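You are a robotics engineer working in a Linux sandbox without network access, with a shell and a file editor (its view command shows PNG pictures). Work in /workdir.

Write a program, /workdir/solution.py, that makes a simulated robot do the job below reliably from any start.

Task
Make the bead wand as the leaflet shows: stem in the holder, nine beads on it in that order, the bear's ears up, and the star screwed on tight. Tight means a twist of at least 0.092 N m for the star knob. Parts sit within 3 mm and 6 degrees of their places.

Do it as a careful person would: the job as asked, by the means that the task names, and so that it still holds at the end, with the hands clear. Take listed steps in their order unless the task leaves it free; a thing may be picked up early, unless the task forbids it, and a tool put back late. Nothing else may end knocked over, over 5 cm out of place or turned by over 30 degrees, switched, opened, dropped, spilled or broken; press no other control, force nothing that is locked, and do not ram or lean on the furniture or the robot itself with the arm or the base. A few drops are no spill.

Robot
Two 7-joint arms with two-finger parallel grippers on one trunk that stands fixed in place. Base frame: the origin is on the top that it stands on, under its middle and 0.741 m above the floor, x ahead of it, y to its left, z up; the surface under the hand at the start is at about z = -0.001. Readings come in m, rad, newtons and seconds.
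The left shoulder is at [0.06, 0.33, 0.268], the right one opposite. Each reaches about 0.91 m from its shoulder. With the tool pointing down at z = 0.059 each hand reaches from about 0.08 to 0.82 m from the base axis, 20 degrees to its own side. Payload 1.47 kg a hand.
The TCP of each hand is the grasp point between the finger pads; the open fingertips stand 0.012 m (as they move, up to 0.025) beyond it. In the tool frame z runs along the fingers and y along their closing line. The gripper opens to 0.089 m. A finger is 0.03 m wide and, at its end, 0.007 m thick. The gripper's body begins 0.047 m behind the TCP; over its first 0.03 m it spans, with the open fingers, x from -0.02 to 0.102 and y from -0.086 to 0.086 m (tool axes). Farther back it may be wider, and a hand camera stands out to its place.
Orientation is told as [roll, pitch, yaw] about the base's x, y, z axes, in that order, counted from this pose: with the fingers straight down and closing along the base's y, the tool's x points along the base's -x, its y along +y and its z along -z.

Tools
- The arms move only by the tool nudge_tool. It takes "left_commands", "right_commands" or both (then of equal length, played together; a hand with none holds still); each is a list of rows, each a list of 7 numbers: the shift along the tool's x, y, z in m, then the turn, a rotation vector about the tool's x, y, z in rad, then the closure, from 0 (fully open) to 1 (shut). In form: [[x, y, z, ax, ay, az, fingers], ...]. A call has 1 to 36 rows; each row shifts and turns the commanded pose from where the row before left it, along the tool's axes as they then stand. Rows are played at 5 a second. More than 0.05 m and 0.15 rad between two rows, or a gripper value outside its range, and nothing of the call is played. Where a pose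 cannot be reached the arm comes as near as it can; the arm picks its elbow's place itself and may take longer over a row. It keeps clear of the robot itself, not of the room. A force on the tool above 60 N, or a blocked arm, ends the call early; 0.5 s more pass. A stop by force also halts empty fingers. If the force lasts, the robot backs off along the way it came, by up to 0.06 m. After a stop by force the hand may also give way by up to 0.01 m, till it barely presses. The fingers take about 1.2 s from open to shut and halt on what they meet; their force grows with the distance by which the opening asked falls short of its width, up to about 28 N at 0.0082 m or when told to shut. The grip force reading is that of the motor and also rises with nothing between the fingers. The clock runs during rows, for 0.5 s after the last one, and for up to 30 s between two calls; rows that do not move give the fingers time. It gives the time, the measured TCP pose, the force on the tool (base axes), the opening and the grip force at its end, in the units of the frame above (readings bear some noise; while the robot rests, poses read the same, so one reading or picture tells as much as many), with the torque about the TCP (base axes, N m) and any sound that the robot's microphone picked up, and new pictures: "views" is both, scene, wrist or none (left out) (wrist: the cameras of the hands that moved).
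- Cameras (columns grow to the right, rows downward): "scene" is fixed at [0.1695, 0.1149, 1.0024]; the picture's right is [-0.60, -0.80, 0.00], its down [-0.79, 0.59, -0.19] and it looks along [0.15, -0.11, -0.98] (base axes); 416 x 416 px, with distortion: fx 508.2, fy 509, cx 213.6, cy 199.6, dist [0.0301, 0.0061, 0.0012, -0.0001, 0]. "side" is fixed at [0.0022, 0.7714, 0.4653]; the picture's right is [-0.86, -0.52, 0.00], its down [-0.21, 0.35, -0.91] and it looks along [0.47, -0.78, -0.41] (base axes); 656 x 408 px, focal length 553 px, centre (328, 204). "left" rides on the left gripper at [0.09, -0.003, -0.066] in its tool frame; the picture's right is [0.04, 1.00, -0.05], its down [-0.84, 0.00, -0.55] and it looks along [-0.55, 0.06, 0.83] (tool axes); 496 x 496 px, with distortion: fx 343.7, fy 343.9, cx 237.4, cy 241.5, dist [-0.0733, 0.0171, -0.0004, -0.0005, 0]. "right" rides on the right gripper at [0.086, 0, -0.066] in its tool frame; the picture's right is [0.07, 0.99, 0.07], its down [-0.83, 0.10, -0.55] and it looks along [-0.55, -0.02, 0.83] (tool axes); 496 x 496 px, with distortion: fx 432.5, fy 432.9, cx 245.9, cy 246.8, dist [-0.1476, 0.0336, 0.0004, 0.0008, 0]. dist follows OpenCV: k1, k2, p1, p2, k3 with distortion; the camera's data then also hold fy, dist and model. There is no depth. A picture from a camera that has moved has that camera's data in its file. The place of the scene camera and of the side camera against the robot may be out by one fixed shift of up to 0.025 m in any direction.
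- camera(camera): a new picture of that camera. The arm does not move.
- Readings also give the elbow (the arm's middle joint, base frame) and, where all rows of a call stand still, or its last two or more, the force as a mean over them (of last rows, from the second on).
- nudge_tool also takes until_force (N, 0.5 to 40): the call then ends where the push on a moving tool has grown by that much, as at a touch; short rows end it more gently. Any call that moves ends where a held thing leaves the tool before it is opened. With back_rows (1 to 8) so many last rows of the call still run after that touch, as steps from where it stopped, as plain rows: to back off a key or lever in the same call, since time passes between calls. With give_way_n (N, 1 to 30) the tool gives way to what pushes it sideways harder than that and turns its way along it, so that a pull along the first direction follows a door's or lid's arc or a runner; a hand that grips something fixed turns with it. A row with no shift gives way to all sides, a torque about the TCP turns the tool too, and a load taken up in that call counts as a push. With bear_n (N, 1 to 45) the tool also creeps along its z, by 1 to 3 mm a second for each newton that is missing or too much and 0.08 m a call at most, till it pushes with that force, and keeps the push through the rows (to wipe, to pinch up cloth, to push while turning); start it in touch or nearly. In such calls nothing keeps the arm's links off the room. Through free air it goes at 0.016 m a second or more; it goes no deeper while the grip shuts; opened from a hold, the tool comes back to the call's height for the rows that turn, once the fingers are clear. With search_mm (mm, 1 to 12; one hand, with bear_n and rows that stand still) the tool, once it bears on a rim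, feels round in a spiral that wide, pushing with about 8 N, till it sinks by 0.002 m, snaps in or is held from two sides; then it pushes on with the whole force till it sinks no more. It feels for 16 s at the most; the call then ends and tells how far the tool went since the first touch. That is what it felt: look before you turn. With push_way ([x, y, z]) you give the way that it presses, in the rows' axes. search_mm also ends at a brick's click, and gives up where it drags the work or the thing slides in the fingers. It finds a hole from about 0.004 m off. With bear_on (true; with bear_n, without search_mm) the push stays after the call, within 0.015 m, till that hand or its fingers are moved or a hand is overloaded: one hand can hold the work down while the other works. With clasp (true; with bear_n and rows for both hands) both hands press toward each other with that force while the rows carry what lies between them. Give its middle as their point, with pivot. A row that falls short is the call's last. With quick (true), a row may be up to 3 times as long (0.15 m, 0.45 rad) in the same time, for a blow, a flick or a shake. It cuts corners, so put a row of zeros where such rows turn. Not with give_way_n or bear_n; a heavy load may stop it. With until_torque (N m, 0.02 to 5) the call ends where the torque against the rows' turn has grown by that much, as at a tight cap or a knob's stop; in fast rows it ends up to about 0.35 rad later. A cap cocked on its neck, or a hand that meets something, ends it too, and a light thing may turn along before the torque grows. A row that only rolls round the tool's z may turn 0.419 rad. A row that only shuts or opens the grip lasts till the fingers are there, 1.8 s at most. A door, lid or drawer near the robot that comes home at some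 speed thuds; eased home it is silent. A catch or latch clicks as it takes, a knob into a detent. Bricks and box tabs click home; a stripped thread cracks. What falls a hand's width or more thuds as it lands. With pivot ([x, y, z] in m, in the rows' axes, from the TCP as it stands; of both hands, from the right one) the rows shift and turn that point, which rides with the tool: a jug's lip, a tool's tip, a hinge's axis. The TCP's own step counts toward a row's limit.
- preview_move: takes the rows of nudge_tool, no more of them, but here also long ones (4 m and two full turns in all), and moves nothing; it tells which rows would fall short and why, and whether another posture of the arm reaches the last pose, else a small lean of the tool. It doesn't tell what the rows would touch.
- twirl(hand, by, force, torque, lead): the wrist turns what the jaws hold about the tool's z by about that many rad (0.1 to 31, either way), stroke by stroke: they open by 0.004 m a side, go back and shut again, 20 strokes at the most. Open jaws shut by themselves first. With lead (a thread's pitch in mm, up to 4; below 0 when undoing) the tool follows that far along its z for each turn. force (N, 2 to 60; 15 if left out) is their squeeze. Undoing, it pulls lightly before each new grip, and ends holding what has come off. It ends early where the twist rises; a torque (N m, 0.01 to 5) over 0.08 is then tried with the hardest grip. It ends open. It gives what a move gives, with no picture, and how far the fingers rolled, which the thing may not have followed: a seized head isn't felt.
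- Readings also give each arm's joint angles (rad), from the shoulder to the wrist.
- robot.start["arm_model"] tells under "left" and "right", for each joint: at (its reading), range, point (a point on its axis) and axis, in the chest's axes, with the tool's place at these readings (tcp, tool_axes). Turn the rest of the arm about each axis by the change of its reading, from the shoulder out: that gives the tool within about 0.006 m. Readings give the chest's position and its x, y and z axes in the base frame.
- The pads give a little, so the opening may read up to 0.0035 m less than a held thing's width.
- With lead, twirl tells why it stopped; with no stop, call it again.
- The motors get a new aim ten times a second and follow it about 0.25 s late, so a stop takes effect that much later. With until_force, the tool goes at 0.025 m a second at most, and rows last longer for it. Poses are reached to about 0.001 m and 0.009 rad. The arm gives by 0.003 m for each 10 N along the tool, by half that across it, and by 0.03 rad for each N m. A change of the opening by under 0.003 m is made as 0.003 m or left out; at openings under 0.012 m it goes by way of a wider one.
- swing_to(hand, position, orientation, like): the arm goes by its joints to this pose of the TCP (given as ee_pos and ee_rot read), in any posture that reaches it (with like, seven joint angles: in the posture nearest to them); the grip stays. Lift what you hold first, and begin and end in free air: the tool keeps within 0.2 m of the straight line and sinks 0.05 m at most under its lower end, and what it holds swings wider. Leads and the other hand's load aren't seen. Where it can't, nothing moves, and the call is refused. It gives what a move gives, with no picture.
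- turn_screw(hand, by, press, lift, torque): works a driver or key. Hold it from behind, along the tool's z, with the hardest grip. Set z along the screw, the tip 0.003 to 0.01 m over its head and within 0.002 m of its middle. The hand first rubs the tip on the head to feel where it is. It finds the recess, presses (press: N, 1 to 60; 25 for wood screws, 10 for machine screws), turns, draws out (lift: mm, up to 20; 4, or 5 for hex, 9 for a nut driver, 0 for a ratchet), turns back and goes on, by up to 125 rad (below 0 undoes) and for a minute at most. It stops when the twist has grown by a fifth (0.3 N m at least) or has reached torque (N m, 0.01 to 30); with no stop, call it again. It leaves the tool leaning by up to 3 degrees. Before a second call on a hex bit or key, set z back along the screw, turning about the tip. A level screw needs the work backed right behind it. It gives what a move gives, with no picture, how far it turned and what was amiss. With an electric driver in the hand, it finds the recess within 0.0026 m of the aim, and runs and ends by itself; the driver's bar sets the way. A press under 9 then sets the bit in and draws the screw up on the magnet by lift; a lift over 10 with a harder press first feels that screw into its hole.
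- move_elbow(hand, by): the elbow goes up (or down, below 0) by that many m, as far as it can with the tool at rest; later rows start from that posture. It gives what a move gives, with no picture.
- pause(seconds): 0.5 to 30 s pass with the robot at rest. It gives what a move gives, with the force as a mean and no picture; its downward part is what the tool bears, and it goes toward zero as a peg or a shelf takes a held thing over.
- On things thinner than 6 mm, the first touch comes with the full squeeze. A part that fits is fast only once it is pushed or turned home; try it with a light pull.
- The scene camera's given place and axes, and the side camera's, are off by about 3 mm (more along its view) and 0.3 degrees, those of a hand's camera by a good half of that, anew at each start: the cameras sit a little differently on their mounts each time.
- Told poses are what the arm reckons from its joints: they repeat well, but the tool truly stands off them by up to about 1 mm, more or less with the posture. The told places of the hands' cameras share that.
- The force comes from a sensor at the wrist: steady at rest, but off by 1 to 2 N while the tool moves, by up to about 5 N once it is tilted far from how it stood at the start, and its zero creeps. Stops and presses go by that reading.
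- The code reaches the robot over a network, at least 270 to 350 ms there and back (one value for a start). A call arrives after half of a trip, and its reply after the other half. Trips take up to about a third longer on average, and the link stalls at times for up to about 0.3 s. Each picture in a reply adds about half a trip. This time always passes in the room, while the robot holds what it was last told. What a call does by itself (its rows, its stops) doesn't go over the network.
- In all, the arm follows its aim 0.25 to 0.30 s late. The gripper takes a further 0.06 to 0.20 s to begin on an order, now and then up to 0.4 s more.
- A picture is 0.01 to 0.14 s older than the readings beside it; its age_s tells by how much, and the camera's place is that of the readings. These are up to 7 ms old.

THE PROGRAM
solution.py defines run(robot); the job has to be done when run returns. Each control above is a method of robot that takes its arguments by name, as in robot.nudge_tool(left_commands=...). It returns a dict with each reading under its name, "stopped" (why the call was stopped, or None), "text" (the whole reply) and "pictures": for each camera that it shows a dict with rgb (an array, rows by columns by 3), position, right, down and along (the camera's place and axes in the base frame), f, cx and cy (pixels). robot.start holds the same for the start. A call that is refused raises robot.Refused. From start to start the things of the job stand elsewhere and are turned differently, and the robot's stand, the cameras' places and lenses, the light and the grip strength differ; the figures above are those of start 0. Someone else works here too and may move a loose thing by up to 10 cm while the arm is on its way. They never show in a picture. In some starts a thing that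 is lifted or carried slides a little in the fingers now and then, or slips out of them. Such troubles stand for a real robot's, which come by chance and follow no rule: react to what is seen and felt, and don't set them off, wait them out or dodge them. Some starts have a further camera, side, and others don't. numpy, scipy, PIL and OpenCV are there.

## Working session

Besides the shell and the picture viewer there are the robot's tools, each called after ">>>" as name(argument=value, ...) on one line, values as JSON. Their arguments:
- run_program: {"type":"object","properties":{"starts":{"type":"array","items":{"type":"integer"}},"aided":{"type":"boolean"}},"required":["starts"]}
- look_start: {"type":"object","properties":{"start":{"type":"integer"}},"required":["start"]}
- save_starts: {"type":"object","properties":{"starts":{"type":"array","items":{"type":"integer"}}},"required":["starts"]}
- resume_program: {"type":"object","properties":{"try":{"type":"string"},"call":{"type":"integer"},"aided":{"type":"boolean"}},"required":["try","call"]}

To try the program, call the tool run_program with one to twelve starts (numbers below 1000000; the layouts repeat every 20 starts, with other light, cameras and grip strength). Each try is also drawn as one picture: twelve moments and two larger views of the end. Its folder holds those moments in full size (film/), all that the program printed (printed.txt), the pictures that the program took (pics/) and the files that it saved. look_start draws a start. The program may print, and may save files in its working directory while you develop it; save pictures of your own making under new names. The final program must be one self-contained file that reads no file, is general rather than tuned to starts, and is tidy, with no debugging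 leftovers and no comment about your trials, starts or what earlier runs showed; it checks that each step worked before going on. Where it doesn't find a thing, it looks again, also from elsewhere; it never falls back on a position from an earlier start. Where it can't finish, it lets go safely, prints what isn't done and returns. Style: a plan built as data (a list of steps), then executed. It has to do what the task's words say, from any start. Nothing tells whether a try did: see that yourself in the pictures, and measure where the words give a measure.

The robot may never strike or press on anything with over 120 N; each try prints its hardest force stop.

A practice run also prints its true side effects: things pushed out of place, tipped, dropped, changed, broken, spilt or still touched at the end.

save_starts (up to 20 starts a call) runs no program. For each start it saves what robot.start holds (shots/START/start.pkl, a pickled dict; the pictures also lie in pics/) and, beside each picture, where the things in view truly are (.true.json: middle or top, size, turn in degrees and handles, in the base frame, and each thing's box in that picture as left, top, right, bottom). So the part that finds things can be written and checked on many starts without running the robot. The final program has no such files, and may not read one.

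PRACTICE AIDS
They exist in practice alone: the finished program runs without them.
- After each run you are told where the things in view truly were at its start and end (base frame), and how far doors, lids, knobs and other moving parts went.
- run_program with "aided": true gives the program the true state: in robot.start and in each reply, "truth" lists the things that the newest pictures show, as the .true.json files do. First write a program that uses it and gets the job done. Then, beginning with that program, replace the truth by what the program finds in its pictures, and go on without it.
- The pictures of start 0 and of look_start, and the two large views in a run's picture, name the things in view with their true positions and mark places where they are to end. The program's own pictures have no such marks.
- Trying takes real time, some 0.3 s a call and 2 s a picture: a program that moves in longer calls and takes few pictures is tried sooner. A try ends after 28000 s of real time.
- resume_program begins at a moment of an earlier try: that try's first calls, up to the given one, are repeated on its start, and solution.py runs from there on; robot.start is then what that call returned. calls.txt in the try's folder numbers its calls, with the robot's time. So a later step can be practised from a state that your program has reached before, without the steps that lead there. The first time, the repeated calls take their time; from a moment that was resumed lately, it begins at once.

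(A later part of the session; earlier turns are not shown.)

```bash
cd /workdir && cat src/50_parts.py
```

```text
# ------------------------------------------------------------------------------------------------
# The kit. Its sizes are those of a kit whose stem is 0.2 m long; the true scale is measured.
# ------------------------------------------------------------------------------------------------

STEM_LENGTH = 0.2
HANDLE_LENGTH = 0.0615
HANDLE_RADIUS = 0.00693
SHOULDER = 0.0653
ROD_RADIUS = 0.0018
HOLDER_HEIGHT = 0.0315
SOCKET_DEPTH = 0.0245
FLANGE_HEIGHT = 0.005
FLANGE_RADIUS = 0.0275
BOSS_RADIUS = 0.015
SOCKET_RADIUS = 0.0084
HUB_RADIUS = 0.0064
STAR_CENTRE = 0.024
STAR_RADIUS = 0.0166
STAR_THICKNESS = 0.010
EAR_SPAN = 0.0107
EAR_HEIGHT = 0.0092
HOLE_CONTRAST = 0.4      # by how much a bead's hole is darker than the face round it, at least
UPSIDE_DOWN = Pose(np.zeros(3), np.diag([1.0, -1.0, -1.0]))


def hexagon(radius):
    return heading(np.arange(6) * np.pi / 3) * radius


def lathe(*profile):
    """Points on a round body with the given (radius, height) pairs."""
    return np.vstack([ring(UP * height, UP, radius, 32) for radius, height in profile])


def ball(radius):
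    heights = np.linspace(-0.8, 0.8, 11)
    return lathe(*zip(radius * np.sqrt(1 - heights ** 2), radius * heights))


def star_parts():
    """The hub and the five points, about the star's middle; its faces look along y."""
    parts = [lathe((HUB_RADIUS, -STAR_CENTRE), (HUB_RADIUS, -0.011))]
    for point in np.pi / 2 + np.arange(5) * 2 * np.pi / 5:
        directions = heading(point + np.array([0, -1, -0.04, 0.04, 1]) * np.pi / 5)[:, :2]
        corners = directions * np.array([0, 0.51, 0.95, 0.95, 0.51])[:, None]
        parts.append(slab(corners * STAR_RADIUS, -STAR_THICKNESS / 2, STAR_THICKNESS / 2)[:, [0, 2, 1]])
    return parts


@dataclass(frozen=True, eq=False)
class Shape:
    """Convex parts about the middle, the half width that is gripped, and the reach down, up and all round."""
    parts: list
    half_width: float
    foot: float
    top: float
    reach: float


ROUND = Shape([ball(0.009)], 0.009, 0.0072, 0.0072, 0.009)
BEAR = Shape([ball(0.012)], 0.012, 0.0096, 0.0096, 0.0125)
RING = Shape([lathe((0.0078, -0.0048), (0.0085, -0.004), (0.0085, 0.004), (0.0078, 0.0048))],
             0.0085, 0.0048, 0.0048, 0.0095)
CUBE = Shape([np.vstack([np.array(signs) * (0.0064 + 0.0008 * np.eye(3))
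                         for signs in itertools.product((-1, 1), repeat=3)])], 0.0072, 0.0072, 0.0072, 0.0105)
STAR = Shape(star_parts(), STAR_THICKNESS / 2, STAR_CENTRE, STAR_RADIUS, 0.024)
HANDLE = np.vstack([hexagon(0.0058), slab(hexagon(HANDLE_RADIUS)[:, :2], 0.001, HANDLE_LENGTH)])
COLLAR = lathe((0.0053, HANDLE_LENGTH), (0.0053, SHOULDER))
REST_HEIGHT = 0.0166
REST = [((-0.015, -0.03, 0.0), (0.015, -0.012, 0.134)), ((-0.015, -0.03, 0.011), (0.015, -0.002, 0.019)),
        ((-0.015, -0.03, 0.053), (0.015, -0.002, 0.061)), ((-0.015, -0.03, 0.111), (0.015, 0.003, 0.12))]
SHAPES = {"white": RING, "brown": BEAR, "red": CUBE, "yellow": CUBE, "blue": CUBE,
          "orange": ROUND, "green": ROUND, "purple": ROUND, "pink": ROUND, "star": STAR}


@dataclass(eq=False)
class Thing:
    """A bead, known by its colour, or the star, or the stem; its z runs up the finished wand."""
    kind: str
    frame: Pose
    hue: float

    @property
    def shape(self):
        return SHAPES[self.kind]

    @property
    def place(self):
        return self.frame.p

    @property
    def axis(self):
        return self.frame.R[:, 2]

    @property
    def upright(self):
        return self.axis[2] > 0.95

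    def at(self, frame):
        return Thing(self.kind, frame, self.hue)


def blobs(mask, least):
    """The connected patches of a mask with their holes filled, each as an array of pixels."""
    labels, _ = ndimage.label(ndimage.binary_fill_holes(ndimage.binary_opening(mask)))
    for index, (rows, columns) in enumerate(ndimage.find_objects(labels), 1):
        pixels = np.argwhere(labels[rows, columns] == index)[:, ::-1] + (columns.start, rows.start)
        if len(pixels) >= least:
            yield pixels


def hue_of(picture, pixels):
    """The prevailing hue of the vivid ones among these pixels."""
    columns, rows = np.clip(np.round(pixels).astype(int), 0, picture.size - 1).T
    weight = picture.vivid[rows, columns] * picture.saturation[rows, columns]
    return np.degrees(np.angle(weight @ np.exp(1j * np.radians(picture.hue[rows, columns])))) % 360


HUE_BANDS = {"pink": (312, 351), "red": (346, 374), "orange": (9, 35), "yellow": (35, 68),
             "green": (115, 175), "blue": (188, 230), "purple": (240, 290)}


def coloured_blobs(picture, least):
    for colour, (low, high) in HUE_BANDS.items():
        for pixels in blobs(picture.tinted((low + high) / 2, (high - low) / 2), least):
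            yield colour, pixels


# ------------------------------------------------------------------------------------------------
# The leaflet. Places on it count in widths, to the right and up from the middle of its lower edge.
# ------------------------------------------------------------------------------------------------

LEAFLET_SLOPE = np.radians(60)
LEAFLET_HEIGHT = 0.72
PANELS = np.array([(-0.381 + 0.1897 * (i % 4), 0.526 - 0.2035 * (i // 4)) for i in range(12)])
BEAD_PANELS = PANELS[1:10]
LEAFLET_MARKS = [("yellow", (0.013, 0.146)), ("yellow", (0.383, 0.628)), ("pink", (0.383, 0.17))]


def on_leaflet(stand, spots, table):
    """Where spots on the leaflet lie; stand is its x, y, the bearing that it is read along, and its width."""
    x, y, yaw, width = np.moveaxis(np.asarray(stand, float), -1, 0)
    spots, ahead = np.asarray(spots, float), heading(yaw)
    upward = ahead * np.cos(LEAFLET_SLOPE) + UP * np.sin(LEAFLET_SLOPE)
    origin = np.stack([x, y, np.full_like(x, table + 0.003)], -1)
    return origin + width[..., None] * (spots[..., :1] * np.cross(ahead, UP) + spots[..., 1:] * upward)


def find_leaflet(picture, table):
    """How many of the leaflet's drawings the picture shows, and how the leaflet stands."""
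    seen = [(colour, pixels.mean(0), np.sqrt(len(pixels))) for colour, pixels in coloured_blobs(picture, 90)
            if picture.inside(pixels, 1).all()]
    if len(seen) < 4:
        return 0, None
    colours, middles, sizes = (np.array(column) for column in zip(*seen))
    spots = np.vstack([BEAD_PANELS, [spot for _, spot in LEAFLET_MARKS]])
    allowed = np.array([colours != ""] * 9 + [colours == colour for colour, _ in LEAFLET_MARKS])

    def misses(stands):
        points = on_leaflet(stands[:, None], spots, table)
        widths = stands[:, 3, None, None] / np.maximum(picture.pixel_size(points), 1e-5)[..., None]
        apart = norm(picture.project(points)[:, :, None] - middles) / widths
        return np.where(allowed & (sizes / widths > 0.04) & (sizes / widths < 0.14), apart, 1.0)

    stands = []
    for yaw, width, spot in itertools.product(np.arange(-0.6, 0.61, 0.05), np.arange(0.37, 0.48, 0.025), BEAD_PANELS):
        offset = on_leaflet((0, 0, yaw, width), spot, table)
        stands += [(*(at - offset)[:2], yaw, width) for at in picture.on_plane(middles, offset)]
    stands = np.array([stand for stand in stands if 0.25 < stand[0] < 0.75 and abs(stand[1]) < 0.45])
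    if not len(stands):
        return 0, None
    stand = stands[np.argmax(np.maximum(0, 1 - (misses(stands).min(2) / 0.05) ** 2).sum(1))]
    for bound in (0.05, 0.025):
        apart = misses(stand[None])[0]
        used = apart.min(1) < bound
        if used.sum() < 4:
            return 0, None
        goals = middles[apart.argmin(1)[used]]
        stand = optimize.least_squares(lambda s: (picture.project(on_leaflet(s, spots[used], table)) - goals).ravel(),
                                       stand, loss="soft_l1").x
    return int((misses(stand[None])[0].min(1) < 0.025).sum()), stand


def read_panel(picture, stand, panel, table):
    """The kind of bead that a panel shows, or None where the picture doesn't tell."""
    def pixels(offsets):
        return picture.project(on_leaflet(stand, panel + np.array(list(offsets)), table))

    def grid(xs, ys):
        return pixels(itertools.product(xs, ys))

    if not picture.clear(grid((-0.07, 0, 0.07), (-0.05, 0, 0.05))).all():
        return None
    middle = grid(np.linspace(-0.033, 0.033, 9), np.linspace(-0.033, 0.003, 7))
    paper = np.median(sample(picture.colour, grid((-0.072, 0.072), np.linspace(-0.03, 0.03, 9))), 0)
    inks = cv2.cvtColor(np.float32([sample(picture.colour, middle) / paper]), cv2.COLOR_RGB2HSV)[0]
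    coloured = inks[:, 1] > 0.25
    if coloured.mean() < 0.1:
        return "white" if np.median(inks[:, 2]) > 1.04 else None
    if coloured.mean() < 0.35:
        return None
    hue = np.degrees(np.angle(np.exp(1j * np.radians(inks[coloured, 0])).sum()))
    corners = sample(picture.colour, grid((-0.037, 0.037), (-0.037, 0.037))) / paper
    sides = sample(picture.colour, grid((-0.049, 0.049), (-0.005, 0.005))) / paper
    square = np.ptp(corners, axis=1).mean() > np.ptp(sides, axis=1).mean()
    muzzle = np.mean(inks[:, 1] < 0.6 * np.percentile(inks[:, 1], 85)) > 0.15
    shape = BEAR if muzzle else CUBE if square else ROUND
    return min(HUES, key=lambda kind: abs(wrap(HUES[kind] - hue, 360)) + 15 * (SHAPES[kind] is not shape))


def leaflet_solid(stand, table):
    corners = on_leaflet(stand, [(-0.51, 0), (0.51, 0), (0, LEAFLET_HEIGHT)], table)
    ahead = heading(stand[2])
    right, face = np.cross(ahead, UP), UP * np.cos(LEAFLET_SLOPE) - ahead * np.sin(LEAFLET_SLOPE)
    return Solid(np.array([-right, right, UP, face]), corners[[0, 1, 2, 0]] + 0.003 * face)


# ------------------------------------------------------------------------------------------------
# Finding the parts
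# ------------------------------------------------------------------------------------------------

def pale_blobs(picture, table):
    """The plain patches that are lighter than the table round them and end at a sharp edge."""
    span = int(0.035 * picture.focal[0] / (picture.camera.p[2] - table)) * 2 + 1
    light = cv2.GaussianBlur(picture.light, (0, 0), 1.0)
    around = cv2.medianBlur(np.clip(light * 100, 0, 255).astype(np.uint8), int(np.clip(span, 15, 201))) / 100
    for pixels in blobs((light > 1.1 * around + 0.02) & (picture.saturation < 0.25), 40):
        if len(pixels) < 5000:
            rim, normals = along_edge(cv2.convexHull(pixels)[:, 0].astype(float))
            if np.percentile(sample(light, rim - 2 * normals) / sample(light, rim + 2.5 * normals), 25) > 1.12:
                yield "white", pixels


def along_edge(corners):
    """Evenly spaced points on a convex polygon, and the outward normals there."""
    side, share, normals = walk_round(corners)
    return corners[side] * (1 - share) + np.roll(corners, -1, 0)[side] * share, normals


def spot_things(picture, table, scale):
    """The beads and the star that a picture shows whole on the table."""
    things = []
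    for kind, pixels in sorted([*coloured_blobs(picture, 40), *pale_blobs(picture, table)], key=lambda b: -len(b[1])):
        ray = picture.rays(pixels.mean(0))
        if ray[2] > -0.5 or not picture.inside(pixels, 1).all() or picture.clear(pixels).mean() < 0.99:
            continue
        place = picture.on_plane(pixels.mean(0), UP * (table + 0.008))
        facing = picture.on_plane(cv2.convexHull(pixels)[:, 0], place, ray) - place
        facing = np.float32(facing @ ring(0, ray, 1, 4)[:2].T * 1000 / scale)
        width, span = 2 * np.sqrt(cv2.contourArea(facing) / np.pi), 2 * cv2.minEnclosingCircle(facing)[1]
        solid = len(pixels) / max(cv2.contourArea(cv2.convexHull(pixels)), 1)
        hue = hue_of(picture, pixels)
        if kind in ("pink", "red"):
            strength = np.median(picture.saturation[pixels[:, 1], pixels[:, 0]])
            kind = "red" if (strength - 0.56) / 0.1 + wrap(hue - 350, 360) / 8 > 0 else "pink"
        if kind in ("red", "orange") and width > 21:
            kind = "brown"
        if kind == "yellow" and span > 28.5:
            kind = "star"
        least, most = {"star": (19, 45), "brown": (21, 29), "white": (11, 22)}.get(kind, (13, 22))
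        slim, full = (1.8, 0.6) if kind == "star" else (1.55, 0.85)
        if (least < width < most and span < slim * width and solid > full
                and all(norm(level(place - other.place)) > 0.01 for other in things)):
            height = scale * (HUB_RADIUS if kind == "star" else SHAPES[kind].foot)
            things.append(Thing(kind, Pose(picture.on_plane(pixels.mean(0), UP * (table + height)), np.eye(3)), hue))
    return things


def lying(place, angle, pitch=0.0):
    """The frame of a thing whose z points along a bearing, with its x level and its y up."""
    along, across = slanted(angle, np.pi / 2 - pitch), heading(angle + np.pi / 2)
    return Pose(np.asarray(place), np.column_stack([across, np.cross(along, across), along]))


def spot_stem(picture, table):
    """The frame of the lying stem and the hue of its pink handle, or None."""
    for pixels in blobs(picture.tinted(336, 24), 150):
        if not picture.clear(pixels, 1).all() or picture.rays(pixels.mean(0))[2] > -0.5:
            continue
        points = picture.on_plane(pixels, UP * (table + REST_HEIGHT))
        middle = points.mean(0)
        _, spread, axes = np.linalg.svd(points - middle, full_matrices=False)
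        length, width = spread[:2] * np.sqrt(12 / len(points))
        if 0.05 < length < 0.095 and 0.009 < width < 0.026:
            collar_and_rest = [(length / 2 + 0.003, 0)] * 4 + list(
                itertools.product(length * np.linspace(0.7, 1.3, 6), (-0.008, 0.008)))
            colour = [sample(picture.saturation * picture.tinted(35, 30),
                             picture.project(middle + way * np.array(collar_and_rest) @ axes[:2])).sum()
                      for way in (1, -1)]
            along = axes[0] * (1 if colour[0] > colour[1] else -1)
            return lying(middle - along * length / 2, bearing(along)), hue_of(picture, pixels)
    return None


def fit_stem(pictures, stem, hue, scale, rise=0.0):
    """The frame of the lying stem, up to `rise` higher or lower than thought, and the share of edges found."""
    views = [(picture, picture.tint(hue), [HANDLE * scale]) for picture in pictures]
    values, found = fit_outlines(views, lambda values: lying(values[:3], values[3]), [*stem.p, bearing(stem.R[:, 2])],
                                 [0.02, 0.02, rise, 0.3], (16, 12, 8, 4, 2), bleed=1)
    return lying(values[:3], values[3]), found


def slid(hold, about, values):
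    """A held thing's frame after a slide along the tool's axes and a turn between the pads."""
    return hold.turned(EY * values[3], hold.out(about)).shifted(values[:3])


def fit_held_stem(picture, hold, hue, scale):
    """Where the stem is in the fingers, from its collar and the end of its handle."""
    picture.hidden[:] = 0
    shaded = copy.copy(picture)
    shaded.hidden = picture.cover((picture.tool @ hold).out(scale * lathe((0.011, 0.036), (0.016, 0.07))))
    views = [(shaded, picture.tint(hue), [HANDLE * scale]), (picture, picture.tint(48), [COLLAR * scale])]
    values, found = fit_outlines(views, lambda values: picture.tool @ slid(hold, UP * 0.04, values), np.zeros(4),
                                 [0.0003, 0.0003, 0.004, 0.1], (14, 10, 6, 3, 2), bleed=1)
    return slid(hold, UP * 0.04, values), found


def stances(shape):
    """The ways of standing on the table that differ in outline, and of the star's lying: axes and height."""
    turns = {CUBE: bearings(12)[:3], STAR: bearings(12)[:6]}.get(shape, [0.0])
    result = [(turn(UP * angle), shape.foot) for angle in turns]
    if shape is STAR:
        result += [(lying(0, angle, -0.05).R, 0.0056) for angle in bearings(15)]
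    return result


def view_of(picture, thing, scale):
    image = np.log(picture.colour + 0.3) if thing.kind == "white" else picture.tint(thing.hue)
    return picture, image, [part * scale for part in thing.shape.parts]


def fit_thing(picture, thing, table, scale, options):
    """A thing on the table in that stance which fits its outline best, and the share of edges found."""
    view, best = view_of(picture, thing, scale), (thing, 0.0)
    for axes, height in options:
        def place(values):
            return Pose(np.r_[values[:2], table + height * scale], turn(UP * values[2]) @ axes)

        bulk = axes @ np.mean([part.mean(0) for part in view[2]], 0)
        start = picture.on_plane(picture.project(thing.place), UP * (table + height * scale) + bulk) - bulk
        values, found = fit_outlines([view], place, [*start[:2], 0], [0.01, 0.01, 2], bleed=0.6)
        if found > best[1] + 0.02:
            best = (thing.at(place(values)), found)
    return best


def hole_contrast(picture, frame, shape, scale):
    """How clearly the picture shows the dark mouth of the hole of a bead that lies so."""
    facing = frame.R[:, 2] @ unit(picture.camera.p - frame.p)
    if abs(facing) < 0.4:
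        return 0.0
    rings = [ring(UP * np.sign(facing) * shape.foot, UP, radius, 10) for radius in (0.001, 0.0042)]
    inner, outer = sample(picture.value, picture.project(frame.out(scale * np.array(rings))))
    return max(0.0, 1 - inner.mean() / np.percentile(outer, 20))


def fit_fallen(pictures, thing, table, scale):
    """A bead that lies on its side, from its hole and its outline; None if no hole shows."""
    shape = thing.shape
    middle = pictures[0].on_plane(pictures[0].project(thing.place), UP * (table + 0.98 * shape.half_width * scale))
    pitches = np.linspace(0, 0.9, 7) if shape in (ROUND, BEAR) else [0.0]
    frames = [lying(middle, angle, pitch) for angle in bearings(48) for pitch in pitches]
    contrast = [sum(hole_contrast(picture, frame, shape, scale) ** 2 for picture in pictures) for frame in frames]
    if max(contrast) < HOLE_CONTRAST ** 2:
        return None
    axis = frames[np.argmax(contrast)].R[:, 2]
    values, found = fit_outlines([view_of(picture, thing, scale) for picture in pictures],
                                 lambda values: lying(values[:3], *values[3:]),
                                 [*middle, bearing(axis), np.arcsin(axis[2])],
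                                 [0.003, 0.003, 0.001, 0.3, 0.2 * max(pitches)], bleed=0.6)
    return thing.at(lying(values[:3], *values[3:])) if found > 0.4 else None


def ears_up(pictures, bear, scale):
    """The bear with its axis toward the end at which ears stand out of its outline; None if neither shows any."""
    votes = np.zeros((2, 48))
    for picture in pictures:
        middle, _ = fit_outlines([view_of(picture, bear, scale)], lambda place: Pose(place, bear.frame.R), bear.place,
                                 [0.002] * 3, bleed=0.6)
        ears = np.array([ring(end * bear.axis * EAR_HEIGHT, bear.axis, EAR_SPAN, 48) for end in (1, -1)])
        stand_out = norm(np.cross(ears, unit(picture.camera.p - middle))) > 1.09 * BEAR.half_width
        tint = picture.tint(bear.hue)
        brown = sample(tint, picture.project(middle + scale * ears)) / sample(tint, picture.project(middle))
        votes += stand_out * np.clip(3 * brown - 1, -1, 1)
    upper, lower = (votes[:, :24] + votes[:, 24:]).max(1)
    if abs(upper - lower) < 1:
        return None
    return bear if upper > lower else bear.at(bear.frame @ UPSIDE_DOWN)


def spot_hole(picture, near, axis, scale):
    """The middle of a hole's mouth near a place on a bead's end face, and how plainly its rims show."""
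    rings = np.array([ring(0, axis, radius * scale, 20) for radius in np.arange(0.0021, 0.0062, 0.0004)])
    image = np.log(cv2.GaussianBlur(picture.light, (0, 0), 0.7) + 0.05)
    for span, count in ((0.004, 25), (0.0003, 7)):
        offsets = list(itertools.product(np.linspace(-span, span, count), repeat=2))
        places = near + offsets @ ring(0, axis, 1, 4)[:2]
        steps = np.diff(sample(image, picture.project(places[:, None, None] + rings)), axis=1)
        score = (np.tanh(steps / 0.06).mean(2) ** 4).sum(1)
        near = places[score.argmax()]
    return near, score.max()


def fit_held_bead(picture, thing, hold, scale):
    """Where a bead is in the fingers, from its hole, and how it is tipped, from its outline; None if unseen."""
    frame, end = picture.tool @ hold, UP * thing.shape.foot * scale
    mouth, plainness = spot_hole(picture, frame.out(end), frame.R[:, 2], scale)
    if plainness < 0.3 and norm(mouth - frame.out(end)) > 0.0013:
        return None
    mouth = picture.tool.into(mouth)
    hold = pose_with(end, mouth, hold.R)
    if thing.shape not in (ROUND, BEAR):
        return hold
    views = [view_of(picture, thing, scale)]
    tilt, found = fit_outlines(views, lambda tilt: picture.tool @ hold.turned(hold.R[:, :2] @ tilt, mouth), np.zeros(2),
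                               [0.3, 0.3], (9, 6, 4, 2.5, 2), 0.02, bleed=1)
    return hold.turned(hold.R[:, :2] @ tilt, mouth) if found > 0.7 and norm(tilt) > 0.16 else hold


def fit_held_star(picture, thing, hold, scale):
    """Where the star is in the fingers; None if it is not close to where it was."""
    views = [view_of(picture, thing, scale)]
    shift, found = fit_outlines(views, lambda shift: picture.tool @ hold.shifted(shift), np.zeros(3),
                                [0.002, 0.0003, 0.001], (8, 5, 3, 2), 0.02, bleed=1)
    return hold.shifted(shift) if found > 0.6 and norm(shift) < 0.002 else None


def spot_tip(picture, near):
    """The line of sight to the glinting end of the rod, or None."""
    size = 0.0008 / picture.pixel_size(near)
    pale = np.log(picture.colour.min(2) + 0.2)
    offsets = np.array(list(itertools.product(np.linspace(-6, 6, 61), repeat=2))) * size
    pixels = picture.project(near) + offsets[norm(offsets) <= 6 * size]
    pixels = pixels[picture.clear(pixels, 8)]
    if not len(pixels):
        return None
    pale = cv2.GaussianBlur(pale, (0, 0), 0.5 * size)
    around = sample(pale, pixels[:, None] + 2.1 * size * heading(bearings(12))[:, :2])
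    glint = sample(pale, pixels) - around.mean(1) - 0.5 * around.std(1)
    return picture.rays(pixels[glint.argmax()]) if glint.max() > 0.12 else None


def shows_colour(picture, kind, centre, radius):
    """Whether the picture has a bead's colour all over that disc."""
    toward = unit(picture.camera.p - centre)
    pixels = picture.project(np.vstack([ring(centre, toward, share * radius, 24) for share in (0.35, 0.55, 0.7, 0.8)]))
    coloured = picture.saturation > 0.22
    if kind == "white":
        return sample(coloured.astype(np.uint8), pixels).mean() < 0.2
    coloured &= np.abs(wrap(picture.hue - HUES[kind], 360)) < 24
    return sample(coloured.astype(np.uint8), pixels).mean() > 0.45


def holder_score(picture, places, scale):
    """How much the picture looks like the holder at each of these places on the table."""
    light, score = np.log(cv2.GaussianBlur(picture.light, (0, 0), 0.8) + 0.05), 0
    around = heading(np.linspace(0, 2 * np.pi, 24, endpoint=False))
    for radius, height in ((FLANGE_RADIUS, FLANGE_HEIGHT), (BOSS_RADIUS, HOLDER_HEIGHT), (0.0072, HOLDER_HEIGHT)):
        steps = radius + np.array([-0.002, 0, 0.002])[:, None, None, None]
        pixels = picture.project(places[:, None] + scale * (UP * height + around * steps))
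        shades = sample(light, pixels)
        step = shades[0] - shades[2] if radius == FLANGE_RADIUS else np.ptp(shades, axis=0)
        plain = picture.clear(pixels[1]) & (sample(picture.saturation, pixels[0]) < 0.25)
        score = score + np.mean(np.clip(step / 0.25, -1, 1) * plain, 1) * (2 if radius == FLANGE_RADIUS else 1)
    return score / 4


def spot_holder(picture, near, within):
    """The likeliest place and scale of the holder near a place on the table, and how sure that is."""
    best = (-1.0, near, 1.0)
    for span, step in ((within, 0.003), (0.004, 0.001)):
        offsets = np.arange(-span, span + 1e-6, step)
        places = best[1] + np.array(list(itertools.product(offsets, offsets, [0])))
        places = places[picture.clear(picture.project(places))]
        for scale in np.arange(0.96, 1.27, 0.06) if len(places) else ():
            scores = holder_score(picture, places, scale)
            if scores.max() > best[0]:
                best = (scores.max(), places[scores.argmax()], scale)
    return best


def fit_holder(pictures, foot, scale):
    """The middle of the socket's mouth, the bearing of its corners, the scale, and the share of edges found."""
    def place(values):
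        return Pose(values[:3], turn(UP * values[3]) * values[4])

    rims = [[ring(0, UP, BOSS_RADIUS - 0.0005)], [ring(UP * (FLANGE_HEIGHT - HOLDER_HEIGHT), UP, FLANGE_RADIUS)]]
    views = [(picture, picture.light, rim) for picture in pictures for rim in rims]
    values, _ = fit_outlines(views, place, [*(foot + UP * HOLDER_HEIGHT * scale), 0, scale], [0.01] * 3 + [1, 0.2],
                             (10, 8, 5, 3))
    angles = np.radians(np.arange(0, 360, 5))
    circle = values[:3] + heading(angles) * 0.94 * SOCKET_RADIUS * values[4]
    shade = sum(sample(picture.light, picture.project(circle)) for picture in pictures)
    values[3] = np.angle(-shade @ np.exp(6j * angles)) / 6
    views += [(picture, -picture.light, [hexagon(SOCKET_RADIUS)]) for picture in pictures]
    values, found = fit_outlines(views, place, values, [0.01] * 3 + [1, 0.2], (2.5, 2, 2))
    return values[:3], values[3], values[4], found
```

```bash
cd /workdir && cat src/60_bench.py src/80_plan.py
```

```text
# ------------------------------------------------------------------------------------------------
# The bench. Its axes: x away from the robot and y to the left, from the foot of the holder.
# ------------------------------------------------------------------------------------------------

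SIGHT = unit((0, -0.15, 1))
HOLDER_TO_LEAFLET = 0.16
BACK_WALL = 0.37
SIDE_WALL = -0.585
REST_SPOT = (0.07, 0.2)
SURVEY = [(0.04, 0.0), (-0.1, 0.0), (-0.02, 0.26), (-0.2, 0.08), (-0.14, -0.22), (0.06, -0.3)]
WIDER_SURVEY = [(0.08, 0.12), (0.08, -0.12), (0.12, 0.36), (-0.14, 0.4), (-0.25, -0.1), (-0.1, -0.42), (0.2, -0.38)]


class Bench:
    """What is known of the things on the bench, and the looks by which it is learnt."""

    def __init__(self, body):
        self.body, self.room = body, body.room
        self.first_pictures = body.robot.start["pictures"]
        self.mounts = {hand: body.arms[hand].tool.inverse() @ Picture(self.first_pictures[hand]).camera
                       for hand in HANDS}
        self.shifts = {hand: camera_shift(self.first_pictures[hand], self.mounts[hand]) for hand in HANDS}
        self.greys = {hand: [] for hand in HANDS}
        self.scale = 1.1
        self.leaflet = self.frame = self.socket = self.rest = self.stem = None
        self.tips = []

    def shoot(self, hand):
        """A picture from a hand, with the robot's own parts marked as hidden."""
        body, opening = self.body, self.body.opening(hand)
        data = body.robot.camera(camera=hand)["pictures"][hand]
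        if opening > FULL_OPENING - 0.001:
            self.greys[hand].append(unit(Picture(data).grey))
            if self.shifts[hand][0] < 0.8:
                self.shifts[hand] = camera_shift(data, self.mounts[hand])
        shift = self.shifts[hand][1]
        picture = Picture(data, shift, np.median(self.greys[hand], 0) if self.greys[hand] else None)
        picture.tool = picture.camera @ Pose(-shift, np.eye(3)) @ self.mounts[hand].inverse()
        for part in finger_parts(opening):
            picture.hide(picture.tool.out(part), 1)
        knuckles = hand_balls(opening)[-6:]
        picture.hide_balls(np.column_stack([picture.tool.out(knuckles[:, :3]), 0.8 * knuckles[:, 3]]))
        other = OTHER[hand]
        picture.hide_balls(np.hstack(body.shape(other, body.posture(other), body.opening(other)))[0])
        return picture

    def look(self, target, distance, directions, hands=HANDS):
        """Takes a picture of a place from one of these directions, the earlier ones preferred."""
        ways = []
        for rank, toward in enumerate(directions):
            line = chain(target + 0.03 * toward, target + distance * toward, 0.012, 12)[None]
            if self.room.gap(line, [*self.room.large.values(), *self.room.trunk, *self.room.columns])[0] < 0:
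                continue
            for hand, yaw in itertools.product(hands, bearings(12)):
                mount = self.mounts[hand]
                axes = turn_onto(attitude(yaw) @ mount.R @ SIGHT, -toward) @ attitude(yaw)
                ways.append(Way(hand, [pose_with(mount.out(SIGHT * distance), target, axes)], FULL_OPENING,
                                rank / len(directions) + 2 * (1 + axes[2, 2])))
        return self.shoot(self.body.begin(ways, "a place to look from").hand)

    def overlook(self, target, distance=0.36, hands=HANDS):
        directions = [UP, *(slanted(angle, slant) for slant in (0.25, 0.5) for angle in bearings(6))]
        return self.look(target, distance, directions, hands)

    def look_twice(self, target, distance, angle):
        """Two pictures of a place, from about this bearing and from the opposite one."""
        return [self.look(target, distance, [slanted(side + off, 0.45) for off in (0, -0.4, 0.4, -0.8, 0.8)])
                for side in (angle, angle + np.pi)]

    def look_round(self, target):
        """Slanted pictures of a place from one side after the other, as far as the hands can get there."""
        for side in self.body.chance.uniform(0, 2 * np.pi) + bearings(5):
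            with contextlib.suppress(Trouble):
                yield self.look(target, 0.19, [slanted(side + off, slant)
                                               for slant in (0.8, 0.65) for off in (0, -0.3, 0.3)])

    def place_bench(self, foot, yaw, doubt=0.0):
        self.frame = Pose(foot, turn(UP * yaw))
        self.room.table = foot[2]
        ahead, left, _ = self.frame.R.T
        self.room.large["back wall"] = Solid(np.array([-ahead]), self.frame.out([EX * BACK_WALL]))
        self.room.large["side wall"] = Solid(np.array([left]), self.frame.out([EY * (SIDE_WALL + doubt)]))
        self.room.large["tubs"] = box(self.frame, (BACK_WALL - 0.14, -1, -1), (1, 1, 0.075))
        self.room.large["leaflet"] = leaflet_solid(self.leaflet, foot[2])
        self.body.choose_rests()

    def place_leaflet(self, stand):
        self.leaflet = stand
        self.place_bench(np.r_[stand[:2], -0.005] - HOLDER_TO_LEAFLET * heading(stand[2]), stand[2], 0.04)

    def read_leaflet(self):
        """The kinds of the nine beads, from the lowest up."""
        marks, stand = max((find_leaflet(Picture(data), -0.005) for data in self.first_pictures.values()),
                           key=lambda found: found[0])
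        if marks >= 6:
            self.place_leaflet(stand)
        votes = [[] for _ in BEAD_PANELS]
        for aside, slant in ((0, 0.8), (0.3, 0.7), (-0.3, 0.7), (0.5, 0.9), (-0.5, 0.9), (0, 0.5)):
            if self.leaflet is None:
                target, yaw = heading(aside) * 0.55 + UP * 0.2, aside
            else:
                target, yaw = on_leaflet(self.leaflet, BEAD_PANELS.mean(0), self.room.table), self.leaflet[2] - aside
            picture = self.look(target, 0.42, [slanted(yaw + np.pi + off, slant) for off in (0, -0.3, 0.3)])
            marks, stand = find_leaflet(picture, -0.005)
            if marks < 7:
                continue
            self.place_leaflet(stand)
            for seen, panel in zip(votes, BEAD_PANELS):
                seen += filter(None, [read_panel(picture, stand, panel, self.room.table)])
            order = [max(seen, key=seen.count, default=None) for seen in votes]
            if all(seen.count(kind) > max(1, len(seen) / 2) for seen, kind in zip(votes, order)):
                return order
        raise Trouble("the leaflet can't be read")

    def find_holder(self):
        """Measures the socket, and from it the table's height and the kit's scale."""
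        for spot in ((0, 0, 0), (-0.03, 0.1, 0), (-0.03, -0.1, 0)):
            near = self.frame.out(spot)
            sure, foot, scale = spot_holder(self.masked(self.overlook(near, 0.32)), near, 0.09)
            if sure < 0.35:
                continue
            mouth, corners, scale, found = fit_holder(self.look_twice(foot + UP * 0.03, 0.2, np.pi / 2), foot, scale)
            if found > 0.5:
                self.socket, self.scale = Pose(mouth, turn(UP * corners)), scale
                self.place_bench(mouth - UP * HOLDER_HEIGHT * scale,
                                 self.leaflet[2] + wrap(corners - self.leaflet[2], np.pi / 3))
                self.room.small["holder"] = Post(mouth, BOSS_RADIUS * scale)
                self.room.small["flange"] = Post(self.frame.p + UP * FLANGE_HEIGHT * scale, FLANGE_RADIUS * scale)
                return
        raise Trouble("the holder isn't to be seen")

    def find_stem(self):
        """The stem where it lies, on its rest or on the table."""
        for spot in [REST_SPOT, *SURVEY, *WIDER_SURVEY]:
            try:
                self.stem = None
                seen = spot_stem(self.masked(self.overlook(self.frame.out((*spot, 0)))), self.room.table)
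                if seen is None:
                    continue
                pictures = self.look_twice(seen[0].out(UP * 0.04), 0.2, bearing(seen[0].R[:, 0]))
            except Trouble:
                continue
            stem, found = fit_stem(pictures, *seen, self.scale, 0.02)
            if found > 0.6:
                on_rest = stem.p[2] - self.room.table > 0.7 * REST_HEIGHT * self.scale
                stem.p[2] = self.room.table + self.scale * (REST_HEIGHT if on_rest else 0.87 * HANDLE_RADIUS)
                self.stem = stem
                if on_rest and not self.rest:
                    self.rest = stem
                    self.room.small.update({part: box(stem, *np.multiply(part, self.scale)) for part in REST})
                for picture in pictures:
                    self.take_in(picture)
                return Thing("stem", stem, seen[1])
        raise Trouble("the stem isn't to be seen")

    def masked(self, picture):
        """Hides what could be taken for a bead: the leaflet, the holder, the stem and its rest."""
        spots = list(itertools.product(np.linspace(-0.52, 0.52, 9), np.linspace(0, LEAFLET_HEIGHT + 0.02, 9)))
        picture.hide(on_leaflet(self.leaflet, spots, self.room.table))
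        if self.socket:
            top = STEM_LENGTH if self.tips else HOLDER_HEIGHT
            picture.hide(self.frame.out(self.scale * lathe((BOSS_RADIUS, 0), (BOSS_RADIUS, top / 2),
                                                           (BOSS_RADIUS, top))), 1)
        if self.stem:
            picture.hide(self.stem.out(self.scale * HANDLE), 2)
        for corners in REST if self.rest else ():
            part = self.scale * np.array(list(itertools.product(*zip(*corners))))
            part[:, 1] = np.maximum(part[:, 1], -REST_HEIGHT * self.scale)
            picture.vivid &= ~(picture.cover(self.rest.out(part), 2).astype(bool) & picture.tinted(30, 28))
        return picture

    def on_table(self, place):
        """Whether a part can lie at this place: not far off, not behind the arms, and not inside anything large."""
        return (place[0] > min(-0.02, 0.25 * abs(place[1]) - 0.09) and norm(place - self.frame.p) < 0.56
                and min(body.distance(place) for body in self.room.things(self.room.small)) > 0)

    def take_in(self, picture):
        """Brings the list of things up to date from a picture, and gives those that it shows."""
        seen = [thing for thing in spot_things(self.masked(picture), self.room.table, self.scale)
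                if self.on_table(thing.place)]
        for thing in self.things:
            rim = ring(thing.place, UP, 1.3 * thing.shape.reach * self.scale, 8)
            in_view = picture.clear(picture.project(rim)).all() and unit(picture.camera.p - thing.place)[2] > 0.75
            if in_view or any(norm(thing.place - other.place) < 0.012 for other in seen):
                self.room.small.pop(thing)
        for thing in seen:
            self.add(thing)
        return seen

    @property
    def things(self):
        return [thing for thing in self.room.small if isinstance(thing, Thing)]

    def add(self, thing):
        upper_half = min(thing.place[2] - self.room.table, thing.shape.top * self.scale)
        self.room.small[thing] = Post(thing.place + UP * upper_half, thing.shape.reach * self.scale)
        return thing

    def survey(self, spots=SURVEY):
        for spot in spots:
            try:
                self.take_in(self.overlook(self.frame.out((*spot, 0))))
            except Trouble:
                continue

    @staticmethod
    def nearest(things, kind, place):
        return min((thing for thing in things if thing.kind == kind), key=lambda thing: norm(thing.place - place),
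                   default=None)

    def find(self, kind, near=None):
        """Looks for a thing of this kind: where one was last seen, round there, then all over the bench."""
        places = [self.frame.out((*spot, 0)) for spot in (*SURVEY, *WIDER_SURVEY)]
        for _ in range(30):
            known = self.nearest(self.things, kind, self.frame.p if near is None else near)
            try:
                if known:
                    del self.room.small[known]
                    places.insert(0, known.place)
                    thing = self.examine(kind, known.place)
                    if thing:
                        return thing
                elif places:
                    self.take_in(self.overlook(places.pop(0)))
            except Trouble:
                continue
        raise Trouble(f"no {kind} part is to be seen")

    def examine(self, kind, near):
        """Looks closely at a thing of this kind near a place, to tell just how it lies; None if there is none."""
        table, scale, pictures = self.room.table, self.scale, [self.overlook(near, 0.21)]
        rough = self.nearest(self.take_in(pictures[0]), kind, near)
        if rough is None or norm(level(rough.place - near)) > 0.04:
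            return None
        del self.room.small[rough]
        standing, found = fit_thing(pictures[0], rough, table, scale, stances(rough.shape))
        stands = found > 0.5 and (rough.shape is STAR
                                  or hole_contrast(pictures[0], standing.frame, rough.shape, scale) > HOLE_CONTRAST)
        if rough.shape is STAR or (stands and rough.shape is not BEAR):
            return self.add(standing) if stands else None
        for picture in self.look_round(rough.place):
            pictures.append(picture)
            thing = standing if stands else fit_fallen(pictures, standing if found > 0.7 else rough, table, scale)
            if thing and thing.shape is BEAR:
                thing = ears_up(pictures, thing, scale)
            if thing and len(pictures) > 2:
                return self.add(thing)
        return None

    def confirm(self, picture, thing):
        """The thing as this picture shows it, if it still lies as it did."""
        stance = (thing.frame.R, (thing.place[2] - self.room.table) / self.scale)
        seen, found = fit_thing(picture, thing, self.room.table, self.scale, [stance])
        turned = thing.shape in (CUBE, STAR) and seen.frame.R[:, 0] @ thing.frame.R[:, 0] < 0.98
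        if found < 0.55 or norm(seen.place - thing.place) > 0.006 or turned:
            raise Trouble(f"the {thing.kind} part is no longer where it was")
        sight, moved = unit(picture.camera.p - thing.place), seen.place - thing.place
        place = seen.place - level(sight) * (level(sight) @ moved)  # a flat view tells little along itself
        return thing.at(Pose(place, (seen if thing.shape in (CUBE, STAR) else thing).frame.R))

    def measure_tip(self, pictures):
        """The rod's tip as two pictures from one hand show it, or else as it was seen before."""
        sights = [(picture.camera.p, spot_tip(picture, self.tip)) for picture in pictures]
        sights = [sight for sight in sights if sight[1] is not None]
        agree = False
        if len(sights) > 1:
            point, miss = meet(*zip(*sights))
            agree = miss < 0.0005 and abs(point[2] - self.tip[2]) < (0.007 if len(self.tips) < 3 else 0.003)
            self.tips += [point] * int(agree)
        places = [origin + ray * (self.tip[2] - origin[2]) / ray[2] for origin, ray in sights]
        if agree:
            return places[-1]
        return next((place for place in places if norm(place - self.tip) < 0.002), self.tip)

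    @property
    def tip(self):
        return np.median(self.tips, 0)

    @property
    def whole_wand(self):
        return Post(self.socket.p + UP * (STEM_LENGTH - SOCKET_DEPTH) * self.scale, BEAR.reach * self.scale)

    def look_at_wand(self, target, slant=0.7):
        return self.look(target, 0.2, [slanted(angle, slant) for angle in self.body.chance.permutation(bearings(8))])

    @property
    def stem_foot(self):
        return self.socket.shifted(-UP * SOCKET_DEPTH * self.scale)

    def stem_stands(self):
        """Whether the stem stands in the holder, right down."""
        foot = self.stem_foot
        self.room.small["rod"] = Post(foot.p + UP * (STEM_LENGTH + SOCKET_DEPTH) * self.scale, 0.008)
        picture = self.look_at_wand(foot.p + UP * 0.05)
        if not shows_colour(picture, "pink", foot.p + UP * 0.04 * self.scale, HANDLE_RADIUS):
            del self.room.small["rod"]
            return False
        place, found = fit_outlines([(picture, picture.tint(48), [COLLAR * self.scale])], lambda p: Pose(p, foot.R),
                                    foot.p, [0.001, 0.001, 0.01], (10, 6, 3, 2), bleed=1)
        return found > 0.5 and norm(place - foot.p) < 0.006

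    def note_stem(self):
        self.tips = [self.stem_foot.p + UP * STEM_LENGTH * self.scale]
        self.room.small["rod"] = Post(self.tip, 0.005)
        self.room.small["stack"] = Post(self.stem_foot.p + UP * SHOULDER * self.scale, HANDLE_RADIUS * self.scale)

    @property
    def stack(self):
        return self.room.small["stack"]

    def bead_sits(self, kind):
        """Whether a bead of this kind now lies on top of the stack."""
        middle = self.stack.top + UP * SHAPES[kind].foot * self.scale
        return shows_colour(self.look_at_wand(middle, 0.5), kind, middle, SHAPES[kind].half_width * self.scale)

    def note_bead(self, kind):
        self.room.small["stack"] = Post(self.stack.top + UP * 2 * SHAPES[kind].foot * self.scale,
                                        max(self.stack.radius, SHAPES[kind].reach * self.scale))

    def star_on_rod(self):
        """The star as it sits on the rod; None if it isn't there."""
        middle = self.tip + UP * (STAR_CENTRE - 0.005) * self.scale
        self.room.small["star"] = Post(middle + UP * STAR_RADIUS * self.scale, STAR_RADIUS * self.scale)
        star, found = fit_thing(self.overlook(middle, 0.19), Thing("star", Pose(middle, np.eye(3)), HUES["yellow"]),
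                                middle[2], self.scale, [(turn(UP * angle), 0.0) for angle in bearings(12)[:6]])
        if found < 0.5 or norm(star.place - middle) > 0.005:
            del self.room.small["star"]
            return None
        return star

# ------------------------------------------------------------------------------------------------
# The plan
# ------------------------------------------------------------------------------------------------

@dataclass
class Step:
    """Something to do, a look that tells whether it is done, and what is to be noted then.

    An action with no such look checks its own result.
    """
    name: str
    action: object
    check: object = None
    note: object = None
    arguments: tuple = ()
    attempts: int = 7
    needed: bool = True


def make_plan(job):
    bench = job.bench
    return [Step("read the leaflet", job.read_leaflet, attempts=2),
            Step("find the holder", bench.find_holder, attempts=3),
            Step("look over the bench", bench.survey),
            Step("make room round the holder", job.make_room, attempts=3, needed=False),
            Step("put the stem in the holder", job.seat_stem, bench.stem_stands, bench.note_stem),
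            *(Step(f"thread bead {number + 1}", job.thread_bead, job.bead_sits, job.note_bead, (number,))
              for number in range(len(BEAD_PANELS))),
            Step("start the star on its thread", job.start_star, bench.star_on_rod),
            Step("screw the star tight", job.tighten_star, attempts=4),
            Step("take the hands away", job.clear_hands)]


def attempt(name, action, *arguments):
    """Runs an action, and tells whether it went through."""
    try:
        action(*arguments)
    except Trouble as trouble:
        print(f"{name}: {trouble}")
        return False
    return True


def is_done(job, step, went_through):
    """Looks at the result of a step till two agree, of the looks and of what was felt in doing it."""
    votes = [went_through]
    for _ in range(5 if step.check else 0):
        with contextlib.suppress(Trouble):
            votes.append(bool(step.check(*step.arguments)))
        if votes.count(votes[-1]) > 1:
            break
        job.body.shun_way()
    return votes[-1]


def carry_out(job, step):
    for _ in range(step.attempts):
        went_through = attempt(step.name, step.action, *step.arguments)
        if not went_through:
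            job.body.shun_way()
            attempt("letting go", job.let_go)
        if is_done(job, step, went_through):
            if step.note:
                step.note(*step.arguments)
            return True
    return False


def run(robot):
    job = Job(robot)
    plan = make_plan(job)
    for index, step in enumerate(plan):
        if not carry_out(job, step) and step.needed:
            attempt("taking the hands away", job.clear_hands)
            print("Not done: " + "; ".join(rest.name for rest in plan[index:]))
            return
    print("The bead wand is finished.")
```

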